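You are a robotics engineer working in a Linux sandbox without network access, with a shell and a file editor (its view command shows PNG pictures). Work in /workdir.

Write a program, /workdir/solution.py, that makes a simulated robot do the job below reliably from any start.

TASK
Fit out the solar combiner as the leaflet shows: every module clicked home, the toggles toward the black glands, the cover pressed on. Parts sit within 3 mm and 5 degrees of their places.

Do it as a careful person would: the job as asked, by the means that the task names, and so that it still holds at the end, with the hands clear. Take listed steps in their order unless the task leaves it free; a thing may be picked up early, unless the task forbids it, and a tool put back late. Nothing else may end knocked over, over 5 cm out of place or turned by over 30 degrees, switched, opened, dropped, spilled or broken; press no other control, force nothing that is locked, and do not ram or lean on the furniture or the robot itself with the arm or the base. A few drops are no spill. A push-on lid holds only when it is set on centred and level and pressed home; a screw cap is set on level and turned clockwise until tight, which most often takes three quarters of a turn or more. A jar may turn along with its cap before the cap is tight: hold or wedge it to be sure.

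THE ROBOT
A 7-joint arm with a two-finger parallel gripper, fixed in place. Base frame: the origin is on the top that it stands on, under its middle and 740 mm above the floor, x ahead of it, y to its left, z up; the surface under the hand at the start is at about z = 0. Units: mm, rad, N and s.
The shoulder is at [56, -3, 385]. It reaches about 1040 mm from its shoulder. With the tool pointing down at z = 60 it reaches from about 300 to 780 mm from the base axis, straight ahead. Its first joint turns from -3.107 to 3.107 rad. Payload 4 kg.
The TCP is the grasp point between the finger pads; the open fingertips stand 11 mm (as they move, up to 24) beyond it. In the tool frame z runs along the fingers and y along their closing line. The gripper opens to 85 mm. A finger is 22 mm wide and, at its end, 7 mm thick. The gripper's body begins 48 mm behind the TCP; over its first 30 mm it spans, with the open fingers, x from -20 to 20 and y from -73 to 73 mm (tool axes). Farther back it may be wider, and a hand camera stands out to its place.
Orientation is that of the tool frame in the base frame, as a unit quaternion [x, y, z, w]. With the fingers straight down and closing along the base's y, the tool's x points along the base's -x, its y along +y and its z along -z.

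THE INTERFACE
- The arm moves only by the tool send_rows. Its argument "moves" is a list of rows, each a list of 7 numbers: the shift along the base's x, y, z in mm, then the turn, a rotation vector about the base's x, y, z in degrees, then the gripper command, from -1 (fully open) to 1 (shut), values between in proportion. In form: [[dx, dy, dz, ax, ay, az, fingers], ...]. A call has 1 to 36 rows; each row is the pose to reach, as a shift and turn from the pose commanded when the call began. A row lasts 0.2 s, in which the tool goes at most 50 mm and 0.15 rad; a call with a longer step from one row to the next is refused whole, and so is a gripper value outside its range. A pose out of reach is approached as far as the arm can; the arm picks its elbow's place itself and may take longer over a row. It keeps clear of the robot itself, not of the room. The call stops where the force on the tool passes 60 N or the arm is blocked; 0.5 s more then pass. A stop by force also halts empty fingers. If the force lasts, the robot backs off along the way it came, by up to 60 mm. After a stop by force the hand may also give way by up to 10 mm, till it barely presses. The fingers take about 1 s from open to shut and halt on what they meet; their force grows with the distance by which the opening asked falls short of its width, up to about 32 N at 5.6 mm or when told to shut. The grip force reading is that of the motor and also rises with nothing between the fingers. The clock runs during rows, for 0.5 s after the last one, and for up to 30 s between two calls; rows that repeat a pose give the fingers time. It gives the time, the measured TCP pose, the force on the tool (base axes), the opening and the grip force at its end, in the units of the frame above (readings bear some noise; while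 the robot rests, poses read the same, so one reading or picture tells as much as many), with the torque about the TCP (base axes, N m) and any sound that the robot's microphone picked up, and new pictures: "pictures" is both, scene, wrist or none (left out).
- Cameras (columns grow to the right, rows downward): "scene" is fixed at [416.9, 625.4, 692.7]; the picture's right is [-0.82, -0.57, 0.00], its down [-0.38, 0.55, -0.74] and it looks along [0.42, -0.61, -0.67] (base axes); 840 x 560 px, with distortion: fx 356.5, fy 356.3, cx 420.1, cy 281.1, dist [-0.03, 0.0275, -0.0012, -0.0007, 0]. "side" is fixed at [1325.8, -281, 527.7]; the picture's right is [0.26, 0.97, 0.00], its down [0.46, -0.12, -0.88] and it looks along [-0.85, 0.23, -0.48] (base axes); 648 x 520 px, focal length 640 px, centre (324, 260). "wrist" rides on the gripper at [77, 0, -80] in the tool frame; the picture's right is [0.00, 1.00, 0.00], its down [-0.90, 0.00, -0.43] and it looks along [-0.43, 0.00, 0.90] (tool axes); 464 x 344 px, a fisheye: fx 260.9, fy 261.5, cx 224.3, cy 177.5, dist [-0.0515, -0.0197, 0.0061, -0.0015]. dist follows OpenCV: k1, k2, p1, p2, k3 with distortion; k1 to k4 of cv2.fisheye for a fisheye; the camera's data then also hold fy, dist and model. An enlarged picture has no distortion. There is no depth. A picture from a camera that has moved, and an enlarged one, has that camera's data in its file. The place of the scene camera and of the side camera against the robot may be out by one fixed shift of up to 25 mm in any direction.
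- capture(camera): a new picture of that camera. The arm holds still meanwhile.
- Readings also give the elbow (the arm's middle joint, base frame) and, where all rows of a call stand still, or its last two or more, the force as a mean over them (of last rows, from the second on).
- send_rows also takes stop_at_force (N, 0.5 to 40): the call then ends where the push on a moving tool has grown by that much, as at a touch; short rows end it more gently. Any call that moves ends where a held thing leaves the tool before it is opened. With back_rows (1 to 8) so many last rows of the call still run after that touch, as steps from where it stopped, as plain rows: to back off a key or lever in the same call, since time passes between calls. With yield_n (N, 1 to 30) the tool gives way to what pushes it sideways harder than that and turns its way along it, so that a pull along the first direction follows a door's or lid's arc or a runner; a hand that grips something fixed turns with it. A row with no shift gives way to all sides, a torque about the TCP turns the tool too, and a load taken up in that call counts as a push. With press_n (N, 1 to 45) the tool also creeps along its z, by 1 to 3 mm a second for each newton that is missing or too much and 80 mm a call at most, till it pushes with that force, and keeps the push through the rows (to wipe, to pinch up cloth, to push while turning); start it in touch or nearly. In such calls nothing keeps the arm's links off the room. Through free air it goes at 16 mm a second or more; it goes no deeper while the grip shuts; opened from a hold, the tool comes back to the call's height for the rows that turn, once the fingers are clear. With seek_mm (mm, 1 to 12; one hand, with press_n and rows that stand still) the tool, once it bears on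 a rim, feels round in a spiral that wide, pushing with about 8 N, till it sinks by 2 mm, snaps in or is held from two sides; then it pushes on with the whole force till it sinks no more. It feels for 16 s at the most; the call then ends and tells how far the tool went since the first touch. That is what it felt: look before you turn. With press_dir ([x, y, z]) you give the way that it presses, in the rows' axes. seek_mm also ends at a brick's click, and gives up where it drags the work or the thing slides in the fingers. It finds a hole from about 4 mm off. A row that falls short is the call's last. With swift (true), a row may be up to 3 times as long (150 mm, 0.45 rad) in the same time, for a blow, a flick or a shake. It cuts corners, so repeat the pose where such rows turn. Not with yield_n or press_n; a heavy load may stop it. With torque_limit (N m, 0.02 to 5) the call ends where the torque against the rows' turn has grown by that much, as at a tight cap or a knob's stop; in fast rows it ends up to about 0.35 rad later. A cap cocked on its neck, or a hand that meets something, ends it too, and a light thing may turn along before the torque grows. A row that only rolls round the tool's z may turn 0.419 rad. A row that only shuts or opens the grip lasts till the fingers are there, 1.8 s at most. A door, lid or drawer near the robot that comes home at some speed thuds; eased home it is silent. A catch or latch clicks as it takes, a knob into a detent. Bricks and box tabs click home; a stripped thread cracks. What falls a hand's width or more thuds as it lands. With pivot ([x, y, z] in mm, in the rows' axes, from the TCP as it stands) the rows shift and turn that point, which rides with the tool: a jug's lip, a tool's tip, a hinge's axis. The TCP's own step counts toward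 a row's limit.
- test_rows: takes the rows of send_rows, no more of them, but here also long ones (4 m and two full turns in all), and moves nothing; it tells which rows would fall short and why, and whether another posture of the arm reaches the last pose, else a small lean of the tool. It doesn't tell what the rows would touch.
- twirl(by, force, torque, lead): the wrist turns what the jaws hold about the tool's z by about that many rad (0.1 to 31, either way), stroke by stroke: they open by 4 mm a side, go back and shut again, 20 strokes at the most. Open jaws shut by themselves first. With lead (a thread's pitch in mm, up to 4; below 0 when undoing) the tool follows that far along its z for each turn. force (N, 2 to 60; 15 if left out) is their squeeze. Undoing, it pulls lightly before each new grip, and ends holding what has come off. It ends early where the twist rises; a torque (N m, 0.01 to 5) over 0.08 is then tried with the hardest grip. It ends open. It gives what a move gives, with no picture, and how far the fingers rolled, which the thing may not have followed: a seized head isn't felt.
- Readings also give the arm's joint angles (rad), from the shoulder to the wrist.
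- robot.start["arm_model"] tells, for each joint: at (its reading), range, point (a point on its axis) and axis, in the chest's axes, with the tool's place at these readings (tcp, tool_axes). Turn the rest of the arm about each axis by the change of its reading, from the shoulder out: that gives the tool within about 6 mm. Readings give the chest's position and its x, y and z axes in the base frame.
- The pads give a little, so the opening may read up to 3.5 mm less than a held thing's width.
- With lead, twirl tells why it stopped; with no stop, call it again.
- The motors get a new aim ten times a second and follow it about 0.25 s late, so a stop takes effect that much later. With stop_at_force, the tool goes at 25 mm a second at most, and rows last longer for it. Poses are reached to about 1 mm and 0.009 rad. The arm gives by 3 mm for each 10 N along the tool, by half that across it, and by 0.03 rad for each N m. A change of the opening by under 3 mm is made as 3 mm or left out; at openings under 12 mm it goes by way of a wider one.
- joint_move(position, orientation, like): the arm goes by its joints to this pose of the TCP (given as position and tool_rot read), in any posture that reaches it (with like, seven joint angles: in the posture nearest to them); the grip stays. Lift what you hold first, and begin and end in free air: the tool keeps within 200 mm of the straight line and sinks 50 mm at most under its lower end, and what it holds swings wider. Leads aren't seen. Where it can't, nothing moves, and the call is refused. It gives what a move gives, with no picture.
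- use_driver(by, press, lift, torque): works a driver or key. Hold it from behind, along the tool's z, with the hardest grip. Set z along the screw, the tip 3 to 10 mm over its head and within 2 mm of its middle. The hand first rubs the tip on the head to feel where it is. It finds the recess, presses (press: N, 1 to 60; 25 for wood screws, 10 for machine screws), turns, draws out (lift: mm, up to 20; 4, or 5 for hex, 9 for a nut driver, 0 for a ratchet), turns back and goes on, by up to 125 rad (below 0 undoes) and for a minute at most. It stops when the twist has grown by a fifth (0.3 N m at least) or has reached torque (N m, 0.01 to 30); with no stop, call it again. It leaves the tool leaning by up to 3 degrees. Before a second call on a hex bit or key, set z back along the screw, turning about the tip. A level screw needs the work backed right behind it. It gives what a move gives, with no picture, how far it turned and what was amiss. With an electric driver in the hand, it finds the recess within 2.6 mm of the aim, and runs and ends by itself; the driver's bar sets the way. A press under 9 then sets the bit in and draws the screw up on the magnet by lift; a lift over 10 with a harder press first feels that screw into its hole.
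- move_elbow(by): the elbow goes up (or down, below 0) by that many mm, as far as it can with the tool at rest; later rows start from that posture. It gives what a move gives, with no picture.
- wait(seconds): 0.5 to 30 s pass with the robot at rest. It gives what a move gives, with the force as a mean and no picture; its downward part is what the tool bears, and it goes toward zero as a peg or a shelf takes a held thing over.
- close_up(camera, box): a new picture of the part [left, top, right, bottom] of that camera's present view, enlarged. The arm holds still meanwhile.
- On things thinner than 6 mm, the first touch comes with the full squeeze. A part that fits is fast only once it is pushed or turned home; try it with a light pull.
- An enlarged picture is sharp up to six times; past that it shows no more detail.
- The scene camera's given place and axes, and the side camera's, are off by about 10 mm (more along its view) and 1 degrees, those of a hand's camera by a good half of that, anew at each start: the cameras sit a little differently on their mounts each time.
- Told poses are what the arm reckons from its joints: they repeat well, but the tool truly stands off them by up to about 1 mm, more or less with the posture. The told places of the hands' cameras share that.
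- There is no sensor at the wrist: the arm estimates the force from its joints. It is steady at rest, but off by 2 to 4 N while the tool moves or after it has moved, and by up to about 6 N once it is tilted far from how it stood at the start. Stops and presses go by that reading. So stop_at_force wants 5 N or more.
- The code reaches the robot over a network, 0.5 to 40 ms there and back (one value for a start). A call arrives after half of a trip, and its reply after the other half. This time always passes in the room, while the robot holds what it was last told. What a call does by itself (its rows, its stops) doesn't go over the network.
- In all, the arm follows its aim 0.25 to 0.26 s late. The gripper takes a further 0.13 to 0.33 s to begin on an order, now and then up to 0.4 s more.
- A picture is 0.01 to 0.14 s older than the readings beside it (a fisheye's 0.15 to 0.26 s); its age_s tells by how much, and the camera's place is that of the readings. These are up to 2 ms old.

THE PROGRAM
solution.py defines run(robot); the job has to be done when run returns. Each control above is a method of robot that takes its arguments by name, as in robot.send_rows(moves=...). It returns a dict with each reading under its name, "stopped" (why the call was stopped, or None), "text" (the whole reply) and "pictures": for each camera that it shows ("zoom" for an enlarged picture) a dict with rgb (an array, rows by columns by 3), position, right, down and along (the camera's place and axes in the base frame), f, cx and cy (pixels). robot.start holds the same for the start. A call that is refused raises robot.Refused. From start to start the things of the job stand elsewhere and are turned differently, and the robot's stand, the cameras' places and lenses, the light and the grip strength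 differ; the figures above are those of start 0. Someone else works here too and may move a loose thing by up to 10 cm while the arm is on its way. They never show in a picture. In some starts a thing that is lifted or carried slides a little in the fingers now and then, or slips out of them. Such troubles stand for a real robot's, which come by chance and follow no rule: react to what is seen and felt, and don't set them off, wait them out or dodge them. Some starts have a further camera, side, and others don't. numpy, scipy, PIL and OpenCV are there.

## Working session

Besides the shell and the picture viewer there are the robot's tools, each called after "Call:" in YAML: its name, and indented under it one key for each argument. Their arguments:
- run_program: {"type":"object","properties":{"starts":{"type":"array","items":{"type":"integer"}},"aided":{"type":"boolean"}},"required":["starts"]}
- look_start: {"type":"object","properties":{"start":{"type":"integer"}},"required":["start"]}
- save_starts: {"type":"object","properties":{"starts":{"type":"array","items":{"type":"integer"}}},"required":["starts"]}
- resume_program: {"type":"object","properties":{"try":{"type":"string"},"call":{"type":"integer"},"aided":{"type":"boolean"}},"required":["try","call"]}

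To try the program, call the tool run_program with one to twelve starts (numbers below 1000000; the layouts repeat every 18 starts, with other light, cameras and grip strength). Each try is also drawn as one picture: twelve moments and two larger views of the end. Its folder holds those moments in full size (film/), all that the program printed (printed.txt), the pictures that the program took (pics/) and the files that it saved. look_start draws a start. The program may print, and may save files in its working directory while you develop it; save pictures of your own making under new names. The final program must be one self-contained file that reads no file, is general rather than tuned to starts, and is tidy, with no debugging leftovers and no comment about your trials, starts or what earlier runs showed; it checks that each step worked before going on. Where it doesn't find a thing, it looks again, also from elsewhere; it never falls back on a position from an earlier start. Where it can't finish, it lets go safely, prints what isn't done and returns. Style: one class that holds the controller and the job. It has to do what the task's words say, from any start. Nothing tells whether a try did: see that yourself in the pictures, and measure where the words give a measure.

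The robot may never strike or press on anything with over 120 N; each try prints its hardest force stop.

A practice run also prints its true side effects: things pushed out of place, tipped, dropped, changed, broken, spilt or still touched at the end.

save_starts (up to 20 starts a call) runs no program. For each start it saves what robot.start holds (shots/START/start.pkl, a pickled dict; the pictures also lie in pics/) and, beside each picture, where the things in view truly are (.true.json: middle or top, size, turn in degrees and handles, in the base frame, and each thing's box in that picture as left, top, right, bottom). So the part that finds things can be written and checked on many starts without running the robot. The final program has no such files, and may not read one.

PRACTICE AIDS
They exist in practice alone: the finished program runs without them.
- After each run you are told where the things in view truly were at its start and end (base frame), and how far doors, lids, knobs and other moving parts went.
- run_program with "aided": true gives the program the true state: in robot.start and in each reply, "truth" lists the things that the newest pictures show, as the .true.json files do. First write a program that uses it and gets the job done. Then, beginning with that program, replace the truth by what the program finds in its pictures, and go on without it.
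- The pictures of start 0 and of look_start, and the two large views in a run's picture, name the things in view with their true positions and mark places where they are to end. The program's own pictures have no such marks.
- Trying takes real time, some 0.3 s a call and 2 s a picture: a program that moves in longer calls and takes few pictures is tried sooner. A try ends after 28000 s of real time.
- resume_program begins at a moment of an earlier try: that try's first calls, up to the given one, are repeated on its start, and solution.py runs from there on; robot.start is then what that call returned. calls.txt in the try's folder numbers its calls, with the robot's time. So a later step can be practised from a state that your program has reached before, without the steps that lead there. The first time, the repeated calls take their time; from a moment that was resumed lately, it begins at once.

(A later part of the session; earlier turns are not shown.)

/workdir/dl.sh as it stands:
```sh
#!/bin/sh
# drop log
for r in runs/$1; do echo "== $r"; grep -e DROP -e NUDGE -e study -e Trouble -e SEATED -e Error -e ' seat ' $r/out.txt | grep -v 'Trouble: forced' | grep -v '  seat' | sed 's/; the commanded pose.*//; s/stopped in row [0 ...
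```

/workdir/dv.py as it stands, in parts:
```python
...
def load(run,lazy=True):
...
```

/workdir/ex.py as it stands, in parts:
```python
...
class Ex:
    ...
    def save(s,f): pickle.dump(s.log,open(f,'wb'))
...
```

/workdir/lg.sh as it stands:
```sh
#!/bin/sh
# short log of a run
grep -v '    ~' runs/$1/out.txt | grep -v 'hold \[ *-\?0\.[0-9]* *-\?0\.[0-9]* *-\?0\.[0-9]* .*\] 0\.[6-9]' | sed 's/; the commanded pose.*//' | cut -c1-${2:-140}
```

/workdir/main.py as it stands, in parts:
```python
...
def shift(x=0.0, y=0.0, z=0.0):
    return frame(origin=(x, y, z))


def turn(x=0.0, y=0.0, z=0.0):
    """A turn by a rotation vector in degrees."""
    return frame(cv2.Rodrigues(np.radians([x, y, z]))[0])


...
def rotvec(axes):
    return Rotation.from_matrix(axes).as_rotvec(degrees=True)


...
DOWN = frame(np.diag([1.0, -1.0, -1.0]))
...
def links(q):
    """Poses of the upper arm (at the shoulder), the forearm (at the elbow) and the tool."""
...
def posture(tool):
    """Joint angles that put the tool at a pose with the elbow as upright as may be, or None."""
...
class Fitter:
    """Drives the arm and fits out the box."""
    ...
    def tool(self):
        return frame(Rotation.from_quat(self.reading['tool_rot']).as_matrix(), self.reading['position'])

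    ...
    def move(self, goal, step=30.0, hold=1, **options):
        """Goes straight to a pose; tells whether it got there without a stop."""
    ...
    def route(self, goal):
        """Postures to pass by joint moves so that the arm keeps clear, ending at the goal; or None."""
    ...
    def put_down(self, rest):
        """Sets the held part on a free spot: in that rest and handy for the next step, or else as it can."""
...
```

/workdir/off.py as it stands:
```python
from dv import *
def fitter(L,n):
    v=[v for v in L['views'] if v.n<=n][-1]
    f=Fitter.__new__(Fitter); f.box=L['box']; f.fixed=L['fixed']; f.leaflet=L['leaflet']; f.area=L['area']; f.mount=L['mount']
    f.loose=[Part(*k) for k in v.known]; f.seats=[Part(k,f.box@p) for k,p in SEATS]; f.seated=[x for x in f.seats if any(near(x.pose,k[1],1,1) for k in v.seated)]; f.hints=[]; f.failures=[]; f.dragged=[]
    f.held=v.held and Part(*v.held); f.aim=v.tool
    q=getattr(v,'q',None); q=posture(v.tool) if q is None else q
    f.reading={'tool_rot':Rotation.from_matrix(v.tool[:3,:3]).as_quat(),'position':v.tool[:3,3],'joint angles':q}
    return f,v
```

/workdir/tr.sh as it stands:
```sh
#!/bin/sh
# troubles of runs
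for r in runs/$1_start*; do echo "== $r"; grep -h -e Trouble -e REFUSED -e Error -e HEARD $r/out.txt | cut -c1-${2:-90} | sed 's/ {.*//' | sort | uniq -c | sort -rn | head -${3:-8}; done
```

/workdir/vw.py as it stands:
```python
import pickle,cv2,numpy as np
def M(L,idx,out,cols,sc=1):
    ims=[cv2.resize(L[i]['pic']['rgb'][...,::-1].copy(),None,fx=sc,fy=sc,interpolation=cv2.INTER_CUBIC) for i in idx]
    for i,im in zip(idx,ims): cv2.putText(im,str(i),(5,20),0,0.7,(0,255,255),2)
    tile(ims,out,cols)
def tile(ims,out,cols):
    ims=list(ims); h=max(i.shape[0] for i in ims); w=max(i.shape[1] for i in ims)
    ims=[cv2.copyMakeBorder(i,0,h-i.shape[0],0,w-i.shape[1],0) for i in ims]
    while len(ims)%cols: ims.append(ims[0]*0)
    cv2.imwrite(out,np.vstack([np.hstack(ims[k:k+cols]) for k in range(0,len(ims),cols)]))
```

Call:
run_program:
  starts: [37,100,101,102,103,104]
  aided: true

```text
start 37: the program ran to its end; ended at 1174 s after 692 calls; force stops 0; side effects: none; picture: runs/039_start37/film.png
truly, at the start (base frame, mm): string breaker middle [649.0, 80.0, 36.0], turned -176.0 degrees; string breaker middle [672.0, 177.0, 36.0], turned 149.0 degrees; string breaker middle [660.0, 278.0, 36.0], turned 163.0 degrees; string breaker middle [731.0, 63.0, 36.0], turned -148.0 degrees; main isolator middle [388.0, 280.0, 18.0], turned 104.0 degrees; surge base middle [520.0, 10.0, 18.0], turned 65.0 degrees; surge cartridge middle [135.0, 269.0, 9.0], turned -139.0 degrees; surge cartridge middle [511.0, 288.0, 9.0], turned -160.0 degrees; end stop middle [432.0, 26.0, 5.0], turned 41.0 degrees; clear cover middle [270.0, 29.0, 39.0], turned -159.0 degrees
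truly, at the end (base frame, mm): string breaker middle [529.0, 145.0, 43.0], turned -180.0 degrees; string breaker middle [493.0, 145.0, 43.0], turned 180.0 degrees; string breaker middle [511.0, 145.0, 43.0], turned -180.0 degrees; string breaker middle [547.0, 145.0, 43.0], turned 180.0 degrees; main isolator middle [466.0, 145.0, 43.0], turned 180.0 degrees; surge base middle [430.0, 145.0, 30.0], turned -180.0 degrees; surge cartridge middle [422.0, 145.0, 51.0], turned 180.0 degrees; surge cartridge middle [439.0, 145.0, 51.0], turned 180.0 degrees; end stop middle [407.0, 145.0, 24.0], turned -180.0 degrees; clear cover middle [480.0, 145.0, 65.0], turned 180.0 degrees; leaflet middle [552.0, -188.0, 133.0], turned 179.0 degrees
done seated 10 picks 20 troubles 2 cpu 54 wall 508

start 100: the program ran to its end; ended at 1165 s after 690 calls; force stops 0; side effects: none; picture: runs/039_start100/film.png
truly, at the start (base frame, mm): string breaker middle [477.0, 34.0, 36.0], turned 77.0 degrees; string breaker middle [355.0, 57.0, 36.0], turned 46.0 degrees; string breaker middle [438.0, -51.0, 36.0], turned 15.0 degrees; string breaker middle [207.0, -20.0, 36.0], turned 70.0 degrees; main isolator middle [311.0, 251.0, 18.0], turned 11.0 degrees; surge base middle [154.0, 184.0, 18.0], turned 53.0 degrees; surge cartridge middle [603.0, 158.0, 9.0], turned 175.0 degrees; surge cartridge middle [403.0, 325.0, 9.0], turned -114.0 degrees; end stop middle [676.0, 266.0, 5.0], turned -32.0 degrees; clear cover middle [617.0, 446.0, 39.0], turned 48.0 degrees
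truly, at the end (base frame, mm): string breaker middle [436.0, 160.0, 43.0], turned 45.0 degrees; string breaker middle [448.0, 173.0, 43.0], turned 45.0 degrees; string breaker middle [423.0, 147.0, 43.0], turned 45.0 degrees; string breaker middle [461.0, 185.0, 43.0], turned 45.0 degrees; main isolator middle [480.0, 204.0, 43.0], turned 45.0 degrees; surge base middle [506.0, 230.0, 30.0], turned -135.0 degrees; surge cartridge middle [499.0, 223.0, 51.0], turned 45.0 degrees; surge cartridge middle [511.0, 236.0, 51.0], turned 45.0 degrees; end stop middle [522.0, 246.0, 24.0], turned 45.0 degrees; clear cover middle [470.0, 194.0, 65.0], turned 45.0 degrees; leaflet middle [267.0, 474.0, 133.0], turned 45.0 degrees
done seated 10 picks 20 troubles 2 cpu 38 wall 499

start 101: the program ran to its end; ended at 1576 s after 919 calls; force stops 0; side effects: none; picture: runs/039_start101/film.png
truly, at the start (base frame, mm): string breaker middle [640.0, 45.0, 36.0], turned 158.0 degrees; string breaker middle [697.0, 11.0, 36.0], turned 174.0 degrees; string breaker middle [774.0, -119.0, 36.0], turned 179.0 degrees; string breaker middle [835.0, -23.0, 36.0], turned -168.0 degrees; main isolator middle [693.0, -233.0, 18.0], turned -18.0 degrees; surge base middle [671.0, -122.0, 18.0], turned 123.0 degrees; surge cartridge middle [187.0, -202.0, 9.0], turned 127.0 degrees; surge cartridge middle [255.0, 22.0, 9.0], turned -81.0 degrees; end stop middle [273.0, -96.0, 5.0], turned 22.0 degrees; clear cover middle [341.0, -220.0, 39.0], turned 5.0 degrees
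truly, at the end (base frame, mm): string breaker middle [547.0, -55.0, 43.0], turned -180.0 degrees; string breaker middle [529.0, -55.0, 43.0], turned 180.0 degrees; string breaker middle [511.0, -55.0, 43.0], turned 180.0 degrees; string breaker middle [493.0, -55.0, 43.0], turned -180.0 degrees; main isolator middle [466.0, -55.0, 43.0], turned -180.0 degrees; surge base middle [430.0, -55.0, 30.0], turned 0.0 degrees; surge cartridge middle [421.0, -55.0, 50.0], turned 179.0 degrees; surge cartridge middle [439.0, -55.0, 51.0], turned -180.0 degrees; end stop middle [407.0, -55.0, 24.0], turned -180.0 degrees; clear cover middle [480.0, -55.0, 65.0], turned 0.0 degrees; leaflet middle [492.0, -411.0, 133.0], turned -179.0 degrees
done seated 10 picks 28 troubles 7 cpu 62 wall 639

start 102: the program ran to its end; ended at 1237 s after 720 calls; force stops 0; side effects: none; picture: runs/039_start102/film.png
truly, at the start (base frame, mm): string breaker middle [624.0, 368.0, 36.0], turned -178.0 degrees; string breaker middle [700.0, 293.0, 36.0], turned -164.0 degrees; string breaker middle [679.0, 466.0, 36.0], turned -179.0 degrees; string breaker middle [803.0, 455.0, 36.0], turned -163.0 degrees; main isolator middle [548.0, 216.0, 18.0], turned 78.0 degrees; surge base middle [796.0, 306.0, 18.0], turned -19.0 degrees; surge cartridge middle [495.0, 495.0, 9.0], turned 99.0 degrees; surge cartridge middle [605.0, 456.0, 9.0], turned 98.0 degrees; end stop middle [359.0, 202.0, 5.0], turned -174.0 degrees; clear cover middle [187.0, 347.0, 39.0], turned -157.0 degrees; leaflet middle [463.0, -5.0, 133.0], turned 172.0 degrees
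truly, at the end (base frame, mm): string breaker middle [547.0, 345.0, 43.0], turned 180.0 degrees; string breaker middle [529.0, 345.0, 43.0], turned -180.0 degrees; string breaker middle [493.0, 345.0, 43.0], turned 180.0 degrees; string breaker middle [511.0, 345.0, 43.0], turned 180.0 degrees; main isolator middle [466.0, 345.0, 43.0], turned 180.0 degrees; surge base middle [430.0, 345.0, 30.0], turned 180.0 degrees; surge cartridge middle [439.0, 345.0, 51.0], turned 0.0 degrees; surge cartridge middle [421.0, 345.0, 51.0], turned 0.0 degrees; end stop middle [407.0, 345.0, 24.0], turned -180.0 degrees; clear cover middle [480.0, 345.0, 65.0], turned 180.0 degrees; leaflet middle [463.0, -5.0, 133.0], turned 172.0 degrees
done seated 10 picks 21 troubles 1 cpu 99 wall 567

start 103: the program ran to its end; ended at 1366 s after 792 calls; force stops 0; side effects: none; picture: runs/039_start103/film.png
truly, at the start (base frame, mm): string breaker middle [635.0, 31.0, 36.0], turned 118.0 degrees; string breaker middle [735.0, -17.0, 36.0], turned 153.0 degrees; string breaker middle [672.0, -118.0, 36.0], turned 155.0 degrees; string breaker middle [712.0, -283.0, 36.0], turned 126.0 degrees; main isolator middle [542.0, -269.0, 18.0], turned 6.0 degrees; surge base middle [811.0, -142.0, 18.0], turned 125.0 degrees; surge cartridge middle [374.0, 136.0, 9.0], turned -36.0 degrees; surge cartridge middle [431.0, 258.0, 9.0], turned -93.0 degrees; end stop middle [342.0, 206.0, 5.0], turned 59.0 degrees; clear cover middle [391.0, -140.0, 39.0], turned -42.0 degrees; leaflet middle [301.0, -321.0, 133.0], turned 134.0 degrees
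truly, at the end (base frame, mm): string breaker middle [547.0, -59.0, 43.0], turned 135.0 degrees; string breaker middle [560.0, -72.0, 43.0], turned 135.0 degrees; string breaker middle [522.0, -34.0, 43.0], turned 135.0 degrees; string breaker middle [535.0, -47.0, 43.0], turned 135.0 degrees; main isolator middle [503.0, -15.0, 43.0], turned 135.0 degrees; surge base middle [477.0, 11.0, 30.0], turned -45.0 degrees; surge cartridge middle [471.0, 17.0, 51.0], turned 135.0 degrees; surge cartridge middle [484.0, 4.0, 51.0], turned 135.0 degrees; end stop middle [461.0, 27.0, 24.0], turned -45.0 degrees; clear cover middle [513.0, -25.0, 65.0], turned -45.0 degrees; leaflet middle [301.0, -321.0, 133.0], turned 134.0 degrees
done seated 10 picks 17 troubles 1 cpu 108 wall 603

start 104: the program ran to its end; ended at 1229 s after 709 calls; force stops 0; side effects: none; picture: runs/039_start104/film.png
truly, at the start (base frame, mm): string breaker middle [601.0, 485.0, 36.0], turned 176.0 degrees; string breaker middle [631.0, 269.0, 36.0], turned 146.0 degrees; string breaker middle [737.0, 390.0, 36.0], turned -169.0 degrees; string breaker middle [806.0, 416.0, 36.0], turned 143.0 degrees; main isolator middle [429.0, 525.0, 18.0], turned 56.0 degrees; surge base middle [774.0, 224.0, 18.0], turned -53.0 degrees; surge cartridge middle [358.0, 167.0, 9.0], turned 42.0 degrees; surge cartridge middle [244.0, 553.0, 9.0], turned 147.0 degrees; end stop middle [536.0, 538.0, 5.0], turned 59.0 degrees; clear cover middle [196.0, 343.0, 39.0], turned 3.0 degrees; leaflet middle [489.0, -25.0, 133.0], turned -179.0 degrees
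truly, at the end (base frame, mm): string breaker middle [547.0, 345.0, 43.0], turned 180.0 degrees; string breaker middle [529.0, 345.0, 43.0], turned 180.0 degrees; string breaker middle [493.0, 345.0, 43.0], turned -180.0 degrees; string breaker middle [511.0, 345.0, 43.0], turned 180.0 degrees; main isolator middle [466.0, 345.0, 43.0], turned -180.0 degrees; surge base middle [430.0, 345.0, 30.0], turned 0.0 degrees; surge cartridge middle [440.0, 345.0, 51.0], turned -180.0 degrees; surge cartridge middle [422.0, 345.0, 51.0], turned 0.0 degrees; end stop middle [407.0, 345.0, 24.0], turned -180.0 degrees; clear cover middle [480.0, 345.0, 65.0], turned 0.0 degrees; leaflet middle [489.0, -25.0, 133.0], turned -179.0 degrees
done seated 10 picks 20 troubles 1 cpu 92 wall 555
```

```bash
cd /workdir && ./tr.sh 039 140; grep -h AUDIT runs/039_*/out.txt | cut -c1-260; ./dl.sh '039_*' 150
```

```text
== runs/039_start100
      2 Trouble: the arm did not get there (the held thing left the tool; the commanded pose is now the measured one).
      2 REFUSED joint_move it found no way there; nothing moved
      2    HEARD joint_move thud
== runs/039_start101
      6 REFUSED joint_move it found no way there; nothing moved
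      3 Trouble: the arm did not get there (the held thing left the tool; the commanded pose is now the measured one).
      3    HEARD joint_move thud
      2 Trouble: the hand did not get through (stopped in row 3: the held thing left the tool; the commanded pose is now the measured one).
      1 Trouble: the hand did not get through (stopped in row 4: the held thing left the tool; the commanded pose is now the measured one).
      1 Trouble: the cartridge has moved in the fingers.
== runs/039_start102
      9 REFUSED joint_move it found no way there; nothing moved
      1 Trouble: the cartridge is not where it was.
== runs/039_start103
      9 REFUSED joint_move it found no way there; nothing moved
      1 Trouble: the end stop has moved in the fingers.
== runs/039_start104
      1 Trouble: the arm did not get there (the arm was blocked (upper arm on something outside); the commanded pose is now the measured one).
      1 REFUSED joint_move it found no way there; nothing moved
== runs/039_start37
      4 REFUSED joint_move it found no way there; nothing moved
      2 Trouble: the hand did not get through (stopped in row 2: the held thing left the tool; the commanded pose is now the measured one).
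[652 1110s] AUDIT b0.92/0.3/0.3* b0.90/0.6/0.2* b0.88/0.5/0.5* b0.95/0.6/0.1* i0.89/0.7/0.2* s0.80/0.4/0.5 c1.05/0.3/0.3* c0.96/0.3/0.0* e0.84/1.4/0.2 calls 3 [([1.5, -0.8, 0.2], 0)]
[877 1522s] AUDIT b0.92/0.3/0.6* b0.85/0.7/0.3* b0.87/0.4/0.1* b0.93/0.4/0.1* i0.90/0.4/0.1* s0.82/0.2/0.1 c0.93/0.3/1.7* c1.00/0.2/0.6* e0.77/0.9/0.3 calls 3 [([1.5, 0.2, 0.3], 0)]
[675 1183s] AUDIT b0.95/0.3/0.3* b0.95/0.3/0.0* b0.95/0.3/0.1* b0.91/0.3/0.1* i0.94/0.2/0.6* s0.82/0.3/0.4 c0.99/0.5/0.1* c1.04/0.3/0.0* e0.76/1.0/0.3 calls 3 [([0.9, 0.4, 0.4], 0)]
[747 1310s] AUDIT b0.87/0.3/0.6* b0.86/0.3/0.5* b0.88/0.2/0.4* b0.89/0.2/0.4* i0.91/0.3/0.0* s0.80/0.3/0.1 c1.01/0.5/0.1* c0.99/0.2/0.3* e0.70/1.1/0.1 calls 3 [([1.0, 0.1, 0.4], 0)]
[673 1171s] AUDIT b0.83/0.2/0.4* b0.86/0.7/0.2* b0.87/0.3/1.0* b0.83/0.5/0.9* i0.84/0.6/0.3* s0.77/0.1/0.2 c0.99/0.4/0.1* c0.95/0.2/0.2* e0.68/1.1/0.3 calls 3 [([0.9, 1.1, 0.6], 0)]
[652 1120s] AUDIT b0.97/0.4/0.2* b0.96/0.6/0.5* b0.95/0.4/0.3* b0.99/0.4/0.1* i0.97/0.2/0.2* s0.85/0.4/0.2 c1.05/0.7/0.3* c1.04/0.6/0.4* e0.90/0.7/0.1 calls 3 [([1.1, 0.3, 0.6], 0)]
== runs/039_start100
87 SEATED breaker OK OK
Trouble: the arm did not get there (the held thing left the tool
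176 study [-280.  -14.   20.] [('break:ri(188,8)1.04*', (0), [-330.0, 67.0, 9.0], 90, (1.1))]
Trouble: the arm did not get there (the held thing left the tool
198 study [-250. -151.   20.] [('break:le(363,-74)1.07*', (0), [-265.0, -115.0, 9.0], 90, (1.8))] OK OK OK OK OK OK OK
== runs/039_start101
87 SEATED breaker OK OK OK
Trouble: the hand did not get through (the held thing left the tool
291 study [-262. -118.   20.] [('isola:up(743,63)1.09*', (0), [-262.0, -118.0, 35.0], 0, (1.5))] OK
Trouble: the hand did not get through (the held thing left the tool
403 study [-263.  -59.   20.] [('surge:up(744,8)0.72', (0), [-263.0, -63.0, 22.0], 0, (1.7))] OK
Trouble: the cartridge has moved in the fingers. OK
Trouble: the arm did not get there (the held thing left the tool
607 study [-270.  -47.   20.] [('cartr:le(788,-27)0.93', (0), [-307.0, -28.0, 9.0], 90, (1.2))] OK
Trouble: the arm did not get there (the held thing left the tool
701 study [158.  54.  20.] [('end s:le(294,-110)0.96', (0), [187.0, 55.0, 5.0], 90, (1.3))]
Trouble: the arm did not get there (the held thing left the tool
754 study [-242.   -7.   20.] [('end s:le(724,-91)0.91', (0), [-243.0, 36.0, 4.0], 90, (1.5))]
Trouble: the hand did not get through (the held thing left the tool
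776 study [-243.   37.   20.] [('end s:le(734,-53)0.89', (0), [-253.0, -2.0, 4.0], 90, (1.6))] OK OK
== runs/039_start102
87 SEATED breaker OK OK OK OK OK OK
Trouble: the cartridge is not where it was. OK OK OK
== runs/039_start103
192 SEATED breaker OK OK OK OK OK OK OK
Trouble: the end stop has moved in the fingers. OK
744 study [ 0. -0. 20.] [('cover:up(391,-141)0.86', (0), [5.0, 168.0, 37.0], 2, (2.6))] OK
== runs/039_start104
87 SEATED breaker OK OK OK OK OK
Trouble: the arm did not get there (the arm was blocked (upper arm on something outside) OK OK OK OK
== runs/039_start37
Trouble: the hand did not get through (the held thing left the tool
70 study [-251.   82.   20.] [('break:up(734,61)1.12*', (0), [-253.0, 84.0, 35.0], 0, (1.1))] OK OK OK
Trouble: the hand did not get through (the held thing left the tool
189 study [-192.  -32.   20.] [('break:up(673,178)1.12*', (0), [-192.0, -33.0, 35.0], 0, (1.5))] OK OK OK
418 study [ 345. -123.    9.] [('cartr:le(135,269)0.91', (0), [345.0, -123.0, 9.0], 90, (0.7))] OK OK OK OK
```

```bash
cd /workdir && grep -n -B8 -A8 "blocked" runs/039_start104/out.txt | cut -c1-250; cat runs/039_start104/printed.txt | head; grep -i -e block -e ram runs/039_start104/calls.txt | head
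```

```text
127-[423 726s]   hold [ 0.2 -0.  -0.3 -0.   0.   0. ] 0.76 open 44.8
128-[423 726s] put_down left
129-[426 730s]   hold [0. 0. 0. 0. 0. 0.] 0.8 open 44.8
130-[430 736s]   hold [0. 0. 0. 0. 0. 0.] 0.88 open 44.8
131-[431 739s]    stop stopped in row 10: the force on the tool changed by as much as was asked; the commanded pose now lies on the row's line, as far along as the tool got 
132-[436 747s] PICK cartr:le(556,182)0.91* w 45 tilt 45
133-[451 772s]   hold [ 0.3 -0.1  0.1  0.  -0.1 -0.1] 0.85 open 44.8
134-[451 772s] put_down upright
135:Trouble: the arm did not get there (the arm was blocked (upper arm on something outside); the commanded pose is now the measured one).
136:[454 781s]    stop stopped in row 1: the arm was blocked (upper arm on something outside); the commanded pose is now the measured one 
137-[458 784s]   hold [-1.1  0.8 -1.  -0.2  0.3 -0.1] 0.81 open 44.8
138-[458 784s] put_down upright
139-[461 787s]   hold [0. 0. 0. 0. 0. 0.] 0.85 open 44.8
140-[465 794s]   hold [0. 0. 0. 0. 0. 0.] 0.8 open 44.8
141-[466 796s]    stop stopped in row 10: the force on the tool changed by as much as was asked; the commanded pose now lies on the row's line, as far along as the tool got 
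142-[471 805s] PICK cartr:up(706,213)0.90* w 45 tilt 0
143-[486 833s]   hold [-0.3  0.2  0.3 -0.  -0.1  0. ] 0.82 open 44.8
144-[486 833s] push_home
done seated 10 picks 20 troubles 1 cpu 92 wall 555
```

```bash
cd /workdir && ./lg.sh 039_start103 200 | grep -v REFUSED | head -24;  ./lg.sh 039_start103 200 | grep -v REFUSED | tail -22
```

```text
[38 55s]   note - + break:up(735,-18)0.93* break:up(673,-118)1.03* surge:le(811,-142)0.62 break:up(712,-284)0.92*
[41 63s]   note - + isola:le(543,-269)1.03*
[47 75s]   note - + break:up(636,30)1.08*
[50 80s]   note - + cartr:le(432,257)0.72 cartr:le(375,136)0.72 end s:le(342,206)0.81
[158 290s] PICK break:up(735,-17)0.98* w 45 tilt 0
[162 298s]   UNSEEN clear cover [391.0, -140.0, 39.0] box [  5. 168.  39.] tilt 0 [0.0, 77.0]
[172 315s] push_home
[192 343s]   seat b0.97/0.4/0.1* calls 0 [([0.5, -0.1, 0.6], 0)]
[192 343s] SEATED breaker
[192 343s] PICK break:up(636,31)1.08* w 45 tilt 0
[206 364s] push_home
[226 391s]   seat b0.95/0.4/0.1* calls 0 [([0.9, -0.0, 0.6], 0)]
[226 391s] SEATED breaker
[226 391s] PICK break:up(712,-284)0.92* w 45 tilt 0
[240 414s] push_home
[260 443s]   seat b0.94/0.2/0.1* calls 0 [([-0.1, -0.0, 0.6], 0)]
[260 443s] SEATED breaker
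[260 443s] PICK break:up(672,-118)0.85* w 45 tilt 0
[274 466s] push_home
[294 494s]   seat b0.89/0.2/0.2* calls 0 [([0.3, -0.0, 0.6], 0)]
[294 494s] SEATED breaker
[294 494s] PICK isola:le(542,-268)1.01* w 45 tilt 25
[308 528s] put_down upright
[319 551s]    stop stopped in row 10: the force on the tool changed by as much as was asked
[613 1080s]    stop stopped in row 9: the force on the tool changed by as much as was asked
[618 1089s] PICK end s:up(519,239)0.80 w 45 tilt 0
[633 1111s] push_home
[639 1120s]   hold [ 0.2  0.2 -4.8 -0.   0.  -0. ] 0.57 open 44.8
Trouble: the end stop has moved in the fingers.
[644 1128s]   hold [ 0.2  0.2  3.8  0.  -0.4  0. ] 0.83 open 44.8
[644 1128s] put_down upright
[652 1140s]    stop stopped in row 10: the force on the tool changed by as much as was asked
[657 1148s] PICK end s:up(520,240)0.87 w 45 tilt 0
[671 1176s] push_home
[690 1201s]   seat e0.79/0.8/0.0 calls 0 [([1.0, 0.1, 0.4], 0)]
[690 1201s] SEATED end stop
[744 1289s] study [ 0. -0. 20.] calls 27 [('cover:up(391,-141)0.86', (0), [5.0, 168.0, 37.0], 2, (2.6))]
[747 1310s] AUDIT b0.87/0.3/0.6* b0.86/0.3/0.5* b0.88/0.2/0.4* b0.89/0.2/0.4* i0.91/0.3/0.0* s0.80/0.3/0.1 c1.01/0.5/0.1* c0.99/0.2/0.3* e0.70/1.1/0.1 calls 3 [([1.0, 0.1, 0.4], 0)]
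[747 1310s] PICK cover:up(391,-141)0.86 w 14 tilt 2
[761 1335s]   hold [ 0.1 -0.1 -0.3 -0.  -0.  -0. ] 0.56 open 14.1
[761 1335s] push_home
[764 1338s]   hold [0. 0. 0. 0. 0. 0.] 0.55 open 14.1
[767 1343s]   hold [0. 0. 0. 0. 0. 0.] 0.58 open 14.1
[782 1364s]   seat c0.79/0.5/0.3 calls 0 [([-0.0, -0.0, 1.5], 0)]
[782 1364s] SEATED cover
All parts have clicked home and the cover is on.
```

```bash
cd /workdir && sed -n 449,458p runs/039_start104/calls.txt | cut -c1-300; cat > t41.py <<'E'
from off import *
L=load('039_start104'); f,v=fitter(L,451); print(v.n,np.round(v.q,2),v.tool[:3,3])
for w in L['views']:
    if 451<w.n<=466: print(w.n,np.round(w.q,2),np.round(w.tool[:3,3]),np.round(w.tool[:3,2],2), 'elbow',links(w.q)[1][:3,3].round())
g=[]
import types
f.grip=SimpleNamespace(width=45); f.failures=[]
def travel(goal):
    st=f.route(goal); print('route'); 
    for q in st: print(np.round(q,2),links(q)[2][:3,3].round(),'elbow',links(q)[1][:3,3].round())
    raise SystemExit
f.travel=travel
f.put_down('upright')
E
python3 t41.py; ls runs/039_start104/film
```

```text
449 770.5 s send_rows
450 771.5 s wait
451 771.5 s close_up
452 772.8 s joint_move
453 780.7 s joint_move
454 781.3 s send_rows
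455 782.2 s send_rows
456 783.1 s send_rows
457 784.1 s wait
458 784.1 s close_up
451 [ 0.19  0.84 -0.03  2.33  0.29 -0.8   0.04] [545.8 176.2 134.1]
458 [-0.33  0.84 -0.64  2.    0.18  0.08 -2.31] [543. 180. 150.] [ 0.27  0.44 -0.85] elbow [ 356. -101.  666.]
461 [-0.08  0.92 -0.42  1.92 -0.03 -0.39 -2.64] [667. 197. 143.] [ 0.61  0.35 -0.71] elbow [395. -26. 639.]
465 [-0.05  1.16 -0.4   1.79  0.02 -0.48 -2.62] [690. 205.  53.] [ 0.61  0.35 -0.71] elbow [445. -20. 554.]
route
[ 0.22  0.67  0.    2.33  0.37 -0.65 -0.07] [546. 176. 184.] elbow [315.  56. 715.]
[-0.08  0.85 -0.4   2.35  0.01 -0.76 -2.71] [542. 174. 142.] elbow [376. -24. 661.]
00_0s.png
01_48s.png
02_96s.png
03_151s.png
04_215s.png
05_301s.png
06_421s.png
07_587s.png
08_761s.png
09_936s.png
10_1093s.png
11_1229s.png
```

View /workdir/runs/039_start104/film.png

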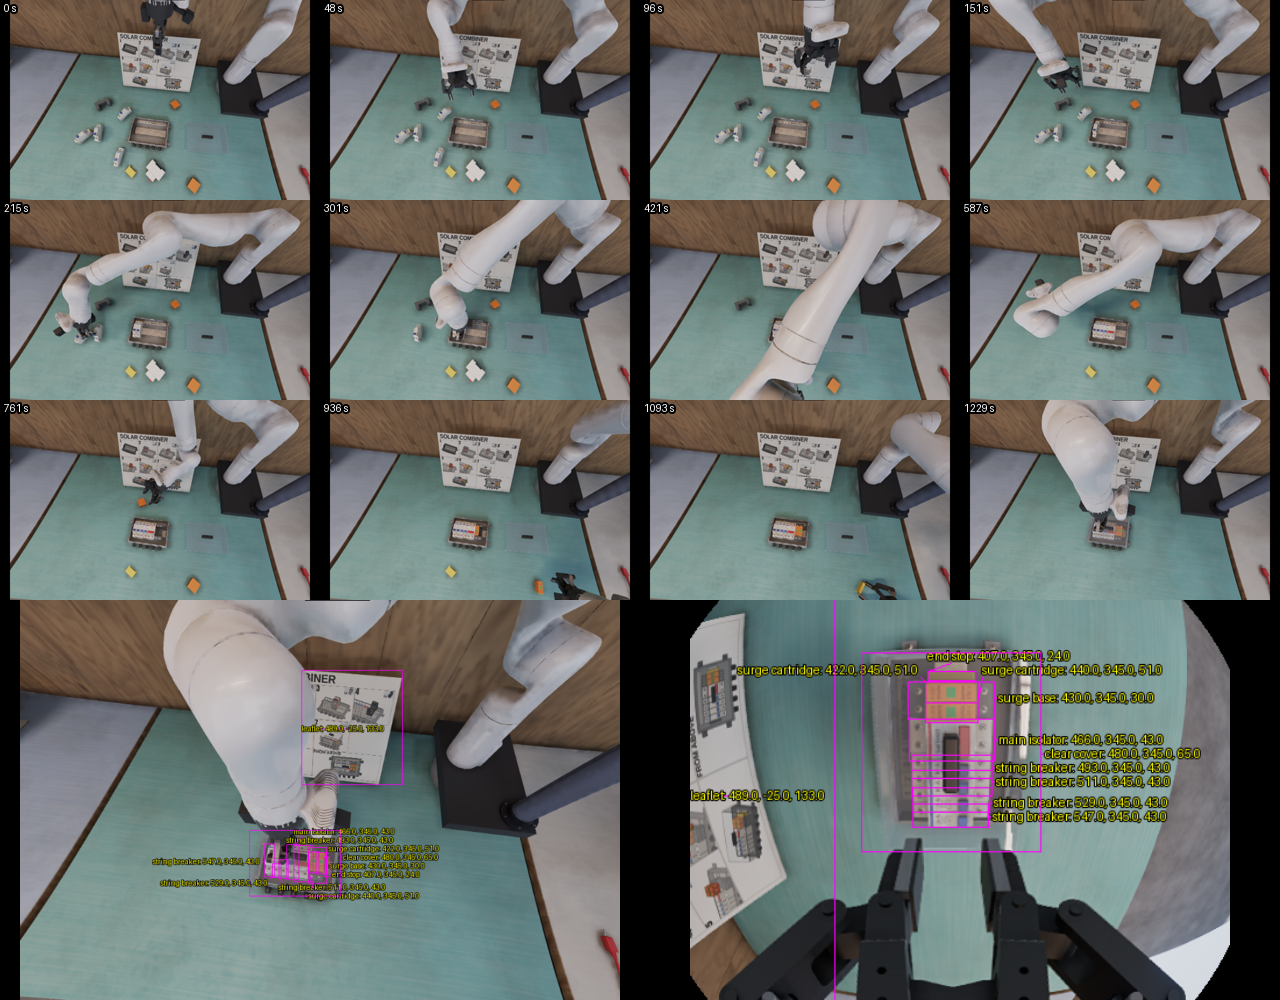

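```bash
cd /workdir && cat > solution.py <<'E'
import sys; sys.path.insert(0,'/workdir')
from main import *
import pickle
def run(robot):
    f=Fitter(robot); rng=np.random.default_rng(0); R=[]
    f.move(shift(z=100)@f.aim)
    for k in range(260):
        while True:
            small=rng.random()<0.5 and k>0
            p=f.tool[:3,3]+rng.normal(0,30,3) if small else np.array([rng.uniform(330,700),rng.uniform(-450,-50),rng.uniform(200,330)])
            t=rng.choice([0,25,45,55]); a=rng.uniform(0,6.28)
            P=shift(*p)@turn(t*np.cos(a),t*np.sin(a))@turn(z=rng.uniform(0,360))@DOWN
            q=posture(P)
            if q is not None and 200<p[2]<340 and 330<p[0]<700 and -450<p[1]<-50: break
        q0,t0,P0=f.joints,f.reading['time_s'],f.tool; s=time_=None
        try: f.reading=robot.joint_move(position=P[:3,3].tolist(),like=q.tolist(),orientation=Rotation.from_matrix(P[:3,:3]).as_quat().tolist()); ok=f.reading['stopped'] or 'ok'
        except robot.Refused as e: ok='refused'
        R.append((q0,q,f.joints,P0,P,f.reading['time_s']-t0,ok,f.reading['text']))
    pickle.dump(R,open('R.pkl','wb'))
E
python3 - <<'E'
import json,glob
for k in range(18):
    f=glob.glob(f'/workdir/shots/{k}/pics/*scene*.true.json')[0]; j=json.load(open(f)); j=j if isinstance(j,list) else j['things']
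    print(k,[(t['name'][:8],t['centre'],t.get('yaw')) for t in j if t['name']=='leaflet' or 'combiner' in t['name']])
E
```

```text
0 [('leaflet', [315.0, -278.0, 133.0], 127.0)]
1 []
2 [('leaflet', [626.0, -89.0, 133.0], -142.0)]
3 []
4 []
5 [('leaflet', [297.0, -537.0, 133.0], 142.0)]
6 [('leaflet', [-198.0, 471.0, 133.0], 90.0)]
7 [('leaflet', [316.0, -271.0, 133.0], 150.0)]
8 [('leaflet', [168.0, -369.0, 133.0], 136.0)]
9 [('leaflet', [505.0, -83.0, 133.0], 172.0)]
10 []
11 [('leaflet', [492.0, -411.0, 133.0], -179.0)]
12 [('leaflet', [463.0, -5.0, 133.0], 172.0)]
13 [('leaflet', [301.0, -321.0, 133.0], 134.0)]
14 []
15 [('leaflet', [727.0, 89.0, 133.0], -135.0)]
16 []
17 [('leaflet', [440.0, -93.0, 133.0], 177.0)]
```

Call:
run_program:
  starts: [6]
  aided: true

```text
start 6: the program ran to its end; ended at 1839 s after 261 calls; force stops 0; side effects: none; picture: runs/040_start6/film.png
truly, at the start (base frame, mm): string breaker middle [321.0, 310.0, 36.0], turned 110.0 degrees; string breaker middle [196.0, 301.0, 36.0], turned 107.0 degrees; string breaker middle [263.0, 246.0, 36.0], turned 75.0 degrees; string breaker middle [246.0, 185.0, 36.0], turned 93.0 degrees; main isolator middle [-1.0, 471.0, 18.0], turned -71.0 degrees; surge base middle [103.0, 353.0, 18.0], turned -160.0 degrees; surge cartridge middle [362.0, 587.0, 9.0], turned -41.0 degrees; surge cartridge middle [363.0, 435.0, 9.0], turned 167.0 degrees; end stop middle [244.0, 780.0, 5.0], turned -15.0 degrees; clear cover middle [80.0, 744.0, 39.0], turned 56.0 degrees; leaflet middle [-198.0, 471.0, 133.0], turned 90.0 degrees
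truly, at the end (base frame, mm): string breaker middle [321.0, 310.0, 36.0], turned 110.0 degrees; string breaker middle [196.0, 301.0, 36.0], turned 107.0 degrees; string breaker middle [263.0, 246.0, 36.0], turned 75.0 degrees; string breaker middle [246.0, 185.0, 36.0], turned 93.0 degrees; main isolator middle [-1.0, 471.0, 18.0], turned -71.0 degrees; surge base middle [103.0, 353.0, 18.0], turned -160.0 degrees; surge cartridge middle [362.0, 587.0, 9.0], turned -41.0 degrees; surge cartridge middle [363.0, 435.0, 9.0], turned 167.0 degrees; end stop middle [244.0, 780.0, 5.0], turned -15.0 degrees; clear cover middle [80.0, 744.0, 39.0], turned 56.0 degrees
```

```bash
cd /workdir && cat > t42.py <<'E'
from dv import *
import matplotlib; 
R=pickle.load(open(glob.glob('runs/040_*/R.pkl')[0],'rb'))
print(Counter(r[6][:40] for r in R)); print(R[3][7][:300])
rows=[]
for q0,q,q1,P0,P,t,ok,_ in R:
    rows.append((abs(q-q0).max(),abs(q1-q0).max(),abs(q1-q).max(),np.linalg.norm((P-P0)[:3,3]),np.radians(np.linalg.norm(rotvec(P0[:3,:3].T@P[:3,:3]))),t,ok=='ok'))
rows=np.array(rows); np.save('rows.npy',rows)
for r in rows[np.argsort(rows[:,0])][::3]: print(np.round(r,2))
E
sed -i '/matplotlib/d' t42.py; python3 t42.py
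```

```text
Counter({'ok': 259, 'refused': 1})
time_s: 31.9
position: [535.4, -117.9, 299.7]
tool_rot: [0.329, 0.864, -0.179, 0.338]
ft_force: [-2.5, -0.5, -0.3]
moment: [0.05, -0.19, 0.0]
opening: 85.3
grasp_force: 0.0
joint angles: [0.145, 0.375, 0.01, 2.155, 1.422, 0.635, 1.056]
elbow: [213.0, 16.9, 776.0]
chest position: [-0.2, -0.2, 384.8]

[ 0.29  0.3   0.01 43.72  0.54  1.6   1.  ]
[  0.33   0.32   0.02 188.82   0.67   1.5    1.  ]
[  0.47   0.47   0.01 237.42   0.75   2.1    1.  ]
[ 0.5   0.5   0.   62.87  0.49  2.2   1.  ]
[  0.55   0.55   0.03 180.22   1.17   2.2    1.  ]
[  0.56   0.56   0.05 200.76   0.18   2.3    1.  ]
[ 0.61  0.62  0.01 23.66  0.66  2.6   1.  ]
[ 0.64  0.63  0.02 55.07  0.67  2.5   1.  ]
[ 0.67  0.67  0.03 18.05  0.77  2.7   1.  ]
[ 0.69  0.68  0.   42.06  1.03  2.7   1.  ]
[ 0.76  0.76  0.   63.53  0.5   2.9   1.  ]
[  0.8    0.79   0.01 145.25   0.79   3.1    1.  ]
[  0.85   0.85   0.01 201.15   0.96   3.1    1.  ]
[ 0.91  0.93  0.03 64.17  1.04  3.8   1.  ]
[  0.99   0.99   0.01 348.61   1.2    3.6    1.  ]
[ 1.01  1.01  0.01 65.13  0.45  3.6   1.  ]
[  1.03   0.99   0.07 133.99   0.68   3.5    1.  ]
[  1.09   1.11   0.01 155.01   1.98   3.8    1.  ]
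[  1.14   1.14   0.01 361.33   2.76   3.9    1.  ]
[  1.2    1.16   0.04 192.45   1.18   4.2    1.  ]
[  1.25   1.25   0.01 107.44   1.12   4.4    1.  ]
[ 1.3   1.3   0.01 27.24  1.6   4.4   1.  ]
[  1.35   1.35   0.02 196.78   1.86   4.5    1.  ]
[  1.39   1.38   0.01 136.76   0.89   4.7    1.  ]
[ 1.43  1.42  0.02 19.17  1.93  4.8   1.  ]
[  1.45   1.41   0.04 210.48   1.08   4.8    1.  ]
[  1.52   1.51   0.01 270.33   2.33   5.     1.  ]
[ 1.53  1.52  0.02 65.19  1.24  5.3   1.  ]
[ 1.54  1.54  0.01 31.11  2.06  5.1   1.  ]
[ 1.62  1.63  0.03 20.1   0.78  5.3   1.  ]
[  1.63   1.61   0.04 388.68   1.73   5.4    1.  ]
[  1.66   1.67   0.03 134.2    2.91   5.6    1.  ]
[ 1.68  1.69  0.04 62.56  1.1   5.6   1.  ]
[  1.74   1.74   0.01 314.22   3.1    5.8    1.  ]
[ 1.81  1.8   0.01 46.8   0.82  5.9   1.  ]
[  1.85   1.85   0.03 162.97   2.3    6.     1.  ]
[  1.85   1.85   0.01 217.45   2.73   6.     1.  ]
[  1.87   1.87   0.02 362.36   1.02   6.1    1.  ]
[ 1.89  1.89  0.02 16.37  3.11  6.2   1.  ]
[  1.91   1.9    0.03 213.01   2.47   6.2    1.  ]
[  1.98   1.97   0.01 316.58   1.4    6.4    1.  ]
[ 2.02  2.    0.03 43.92  1.49  6.5   1.  ]
[  2.03   2.03   0.01 215.47   1.67   6.6    1.  ]
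[ 2.05  2.04  0.01 36.31  2.32  6.7   1.  ]
[  2.05   2.04   0.03 178.4    2.27   6.6    1.  ]
[  2.07   2.08   0.01 133.16   1.8    6.7    1.  ]
[  2.11   2.1    0.05 175.72   1.88   6.8    1.  ]
[ 2.14  2.13  0.04 29.95  2.78  6.8   1.  ]
[ 2.18  2.16  0.02 36.73  2.43  7.    1.  ]
[  2.2    2.19   0.02 203.71   1.87   7.     1.  ]
[ 2.26  2.24  0.02 41.52  2.95  7.2   1.  ]
[ 2.29  2.29  0.01 51.61  1.84  7.3   1.  ]
[  2.31   2.31   0.01 235.97   2.62   7.3    1.  ]
[ 2.34  2.33  0.02 67.87  1.93  7.4   1.  ]
[  2.36   2.37   0.   110.18   2.1    7.5    1.  ]
[  2.39   2.37   0.05 223.09   2.24   7.5    1.  ]
[  2.43   2.34   0.09 275.33   1.09   7.6    1.  ]
[ 2.52  2.49  0.06 46.3   2.34  7.9   1.  ]
[ 2.53  2.52  0.04 57.17  2.85  7.9   1.  ]
[  2.59   2.58   0.04 113.98   2.41   8.1    1.  ]
[ 2.61  2.57  0.05 36.63  2.98  8.2   1.  ]
[  2.66   2.75   0.08 244.97   1.91   8.4    1.  ]
[  2.69   2.67   0.04 182.05   2.28   8.4    1.  ]
[ 2.83  2.82  0.01 68.04  1.62  8.8   1.  ]
[  2.88   2.87   0.02 247.     2.96   9.     1.  ]
[ 2.97  2.95  0.04 46.33  2.78  9.2   1.  ]
[  3.04   3.03   0.01 218.44   2.89   9.4    1.  ]
[  3.2    3.18   0.02 146.07   2.58   9.9    1.  ]
[ 3.24  3.23  0.02 48.39  2.12 10.1   1.  ]
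[  3.32   3.29   0.04 951.25   0.67  10.2    1.  ]
[ 3.38  3.37  0.01 63.04  3.04 10.4   1.  ]
[ 3.47  3.45  0.05 40.75  2.07 10.7   1.  ]
[ 3.52  3.49  0.05 71.37  2.87 10.7   1.  ]
[  3.6    3.59   0.02 165.12   1.84  11.     1.  ]
[  3.68   3.65   0.05 483.19   2.41  11.3    1.  ]
[  3.73   3.71   0.04 210.47   2.6   11.4    1.  ]
[  3.84   3.83   0.04 321.77   0.76  11.8    1.  ]
[  4.04   4.04   0.01 228.31   1.65  12.4    1.  ]
[  4.13   4.13   0.01 289.46   2.42  12.6    1.  ]
[ 4.26  4.23  0.07 36.74  2.57 12.8   1.  ]
[ 4.33  4.33  0.01 53.37  2.02 13.2   1.  ]
[ 4.4   4.41  0.03 45.34  2.19 13.4   1.  ]
[  4.52   0.     4.52 145.99   1.95   0.     0.  ]
[  4.72   4.71   0.03 202.9    1.25  14.3    1.  ]
[ 4.89  4.87  0.03 54.12  1.22 14.7   1.  ]
[  5.14   5.13   0.06 323.96   1.7   15.4    1.  ]
[ 5.59  5.57  0.06 24.42  1.49 16.7   1.  ]
```

```bash
cd /workdir && cat > t43.py <<'E'
from off import *
q0=np.array([0.22,0.67,0.,2.33,0.37,-0.65,-0.07]); qg=np.array([-0.08,0.85,-0.4,2.35,0.01,-0.76,-2.71]); qb=np.array([-0.33,0.84,-0.64,2.0,0.18,0.08,-2.31])
G=links(qg)[2]; print(G[:3,2],G[:3,3]); print(links(qb)[2][:3,2],links(qb)[2][:3,3])
for t in (1,1.05,1.1,1.2,1.3,1.5):
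    q=q0+(qb-q0)*t; P=links(q)[2]; print(t,q.round(2),P[:3,3].round(),P[:3,2].round(2),np.linalg.norm(rotvec(P[:3,:3].T@G[:3,:3])).round())
L=load('039_start104'); f,v=fitter(L,451); print(f.fixed[-1][:6], f.fixed[-1][:3]-f.fixed[-1][6:].reshape(3,3)[:,1]*250)
for w in L['views']:
    if 451<w.n<=466: print(w.n, (w.tool).round(2), posture(w.tool))
E
python3 t43.py
```

```text
[ 0.62  0.35 -0.7 ] [544.47 171.38 144.59]
[ 0.27  0.45 -0.85] [548.12 180.15 143.74]
1 [-0.33  0.84 -0.64  2.    0.18  0.08 -2.31] [548. 180. 144.] [ 0.27  0.45 -0.85] 34.0
1.05 [-0.36  0.85 -0.67  1.98  0.17  0.12 -2.42] [548. 181. 148.] [ 0.26  0.46 -0.85] 29.0
1.1 [-0.39  0.86 -0.7   1.97  0.16  0.15 -2.53] [549. 183. 152.] [ 0.24  0.48 -0.84] 26.0
1.2 [-0.44  0.87 -0.77  1.93  0.14  0.23 -2.76] [550. 185. 164.] [ 0.21  0.51 -0.83] 27.0
1.3 [-0.5   0.89 -0.83  1.9   0.12  0.3  -2.98] [551. 186. 178.] [ 0.19  0.55 -0.81] 36.0
1.5 [-0.61  0.92 -0.96  1.84  0.08  0.44 -3.43] [555. 186. 214.] [ 0.15  0.63 -0.76] 61.0
[ 480.5  -380.79  999.43 2000.    250.   1000.  ] [ 480.51 -130.79  999.49]
458 [[ -0.41  -0.87   0.27 542.7 ]
 [ -0.75   0.5    0.44 179.6 ]
 [ -0.52  -0.02  -0.85 149.7 ]
 [  0.     0.     0.     1.  ]] [ 0.11  0.71  0.    2.02 -1.46  0.43 -0.82]
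461 [[ -0.61  -0.5    0.61 666.8 ]
 [ -0.36   0.87   0.35 197.1 ]
 [ -0.71  -0.    -0.71 143.1 ]
 [  0.     0.     0.     1.  ]] [-0.05  0.9  -0.39  1.93  0.02 -0.39 -2.71]
465 [[ -0.61  -0.5    0.61 690.3 ]
 [ -0.36   0.87   0.35 204.8 ]
 [ -0.7   -0.01  -0.71  52.9 ]
 [  0.     0.     0.     1.  ]] [-0.    1.13 -0.32  1.8   0.1  -0.48 -2.75]
```

```bash
cd /workdir && cat >> t42.py <<'E'
print('outliers')
for r,x in zip(rows,R):
    e=r[5]-0.65-2.87*r[1]
    if abs(e)>0.35 or r[2]>0.12: print(np.round(r,2),round(e,1),x[0].round(2),x[1].round(2),x[2].round(2))
E
python3 t42.py | sed -n '/outliers/,$p'; cat > solution.py <<'E'
import sys; sys.path.insert(0,'/workdir')
from main import *
np.set_printoptions(precision=2,suppress=True,linewidth=170)
def run(robot):
    f=Fitter(robot)
    def go(q,tag):
        q=np.array(q); P=links(q)[2]; q0,t0=f.joints,f.reading['time_s']
        try: f.reading=robot.joint_move(position=P[:3,3].tolist(),like=q.tolist(),orientation=Rotation.from_matrix(P[:3,:3]).as_quat().tolist()); ok=f.reading['stopped'] or 'ok'
        except robot.Refused as e: ok='refused'
        print(tag,ok,f.joints,round(f.reading['time_s']-t0-0.65-2.87*abs(f.joints-q0).max(),1))
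    f.move(shift(z=100)@f.aim)
    e=np.eye(7)[0]*-1.0
    q0=np.array([0.22,0.67,0.,2.33,0.37,-0.65,-0.07]); qg=np.array([-0.08,0.85,-0.4,2.35,0.01,-0.76,-2.71])
    for k in range(2):
        go(q0+e,'start'); go(qg+e,'goal')
    go(q0+e,'start')
    for t in np.linspace(0,1,7)[1:]: go(q0+(qg-q0)*t+e,t)
E
```

```text
outliers
[  1.28   1.27   0.03 155.52   1.21   3.9    1.  ] -0.4 [-1.28  0.36  0.06  2.46 -1.3   1.04 -1.79] [-0.56  0.86  0.39  1.17 -0.28  1.6  -2.78] [-0.55  0.85  0.42  1.19 -0.29  1.6  -2.77]
[  1.08   1.08   0.03 197.53   0.88   3.4    1.  ] -0.4 [-0.32  0.92 -0.    0.81  0.31  1.72 -1.46] [-0.38  0.25  0.    1.89  0.    1.   -2.17] [-0.36  0.25  0.03  1.9  -0.01  1.   -2.15]
[ 1.85  1.85  0.01 60.72  1.94  8.    1.  ] 2.0 [-1.08  0.83 -0.44  2.2   0.52 -0.65 -2.63] [-0.44  0.87  0.    1.08  0.    1.19 -0.78] [-0.44  0.87 -0.    1.08  0.01  1.19 -0.78]
[  2.65   2.64   0.01 112.14   2.9    8.9    1.  ] 0.7 [-0.14  1.2  -0.01  0.79  0.84  1.65  2.72] [-0.57  0.74  0.    2.03  0.86 -0.68  0.08] [-0.58  0.74 -0.01  2.03  0.86 -0.67  0.09]
[  2.02   2.03   0.02 327.41   2.04   7.9    1.  ] 1.4 [-0.58  0.74 -0.01  2.03  0.86 -0.67  0.09] [-1.38  0.8   0.    1.73 -0.79  1.35 -1.66] [-1.37  0.8   0.02  1.73 -0.8   1.36 -1.64]
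[  4.52   0.     4.52 145.99   1.95   0.     0.  ] -0.6 [-0.96  1.23 -0.35  0.68 -0.34  1.96 -1.71] [0.13 0.38 0.   2.44 1.44 0.97 2.82] [-0.96  1.23 -0.35  0.68 -0.34  1.96 -1.71]
[  1.01   1.01   0.01 154.88   1.08   3.2    1.  ] -0.4 [-0.2   0.82  0.04  1.43  0.69  1.58 -0.71] [-0.72  1.19  0.    0.42  0.14  1.94 -0.86] [-0.72  1.2   0.01  0.42  0.13  1.94 -0.86]
[  0.31   0.33   0.04 251.07   0.67   2.4    1.  ] 0.8 [-0.9   0.63  0.07  1.35 -0.04  1.16 -2.28] [-0.59  0.7   0.    1.51 -0.13  1.35 -2.1 ] [-0.57  0.7   0.04  1.52 -0.15  1.36 -2.07]
[ 0.91  0.93  0.03 64.17  1.04  3.8   1.  ] 0.5 [-0.57  0.7   0.04  1.52 -0.15  1.36 -2.07] [ 0.35  0.82  0.41  1.68  0.46  1.09 -2.81] [ 0.36  0.81  0.44  1.69  0.45  1.08 -2.79]
```

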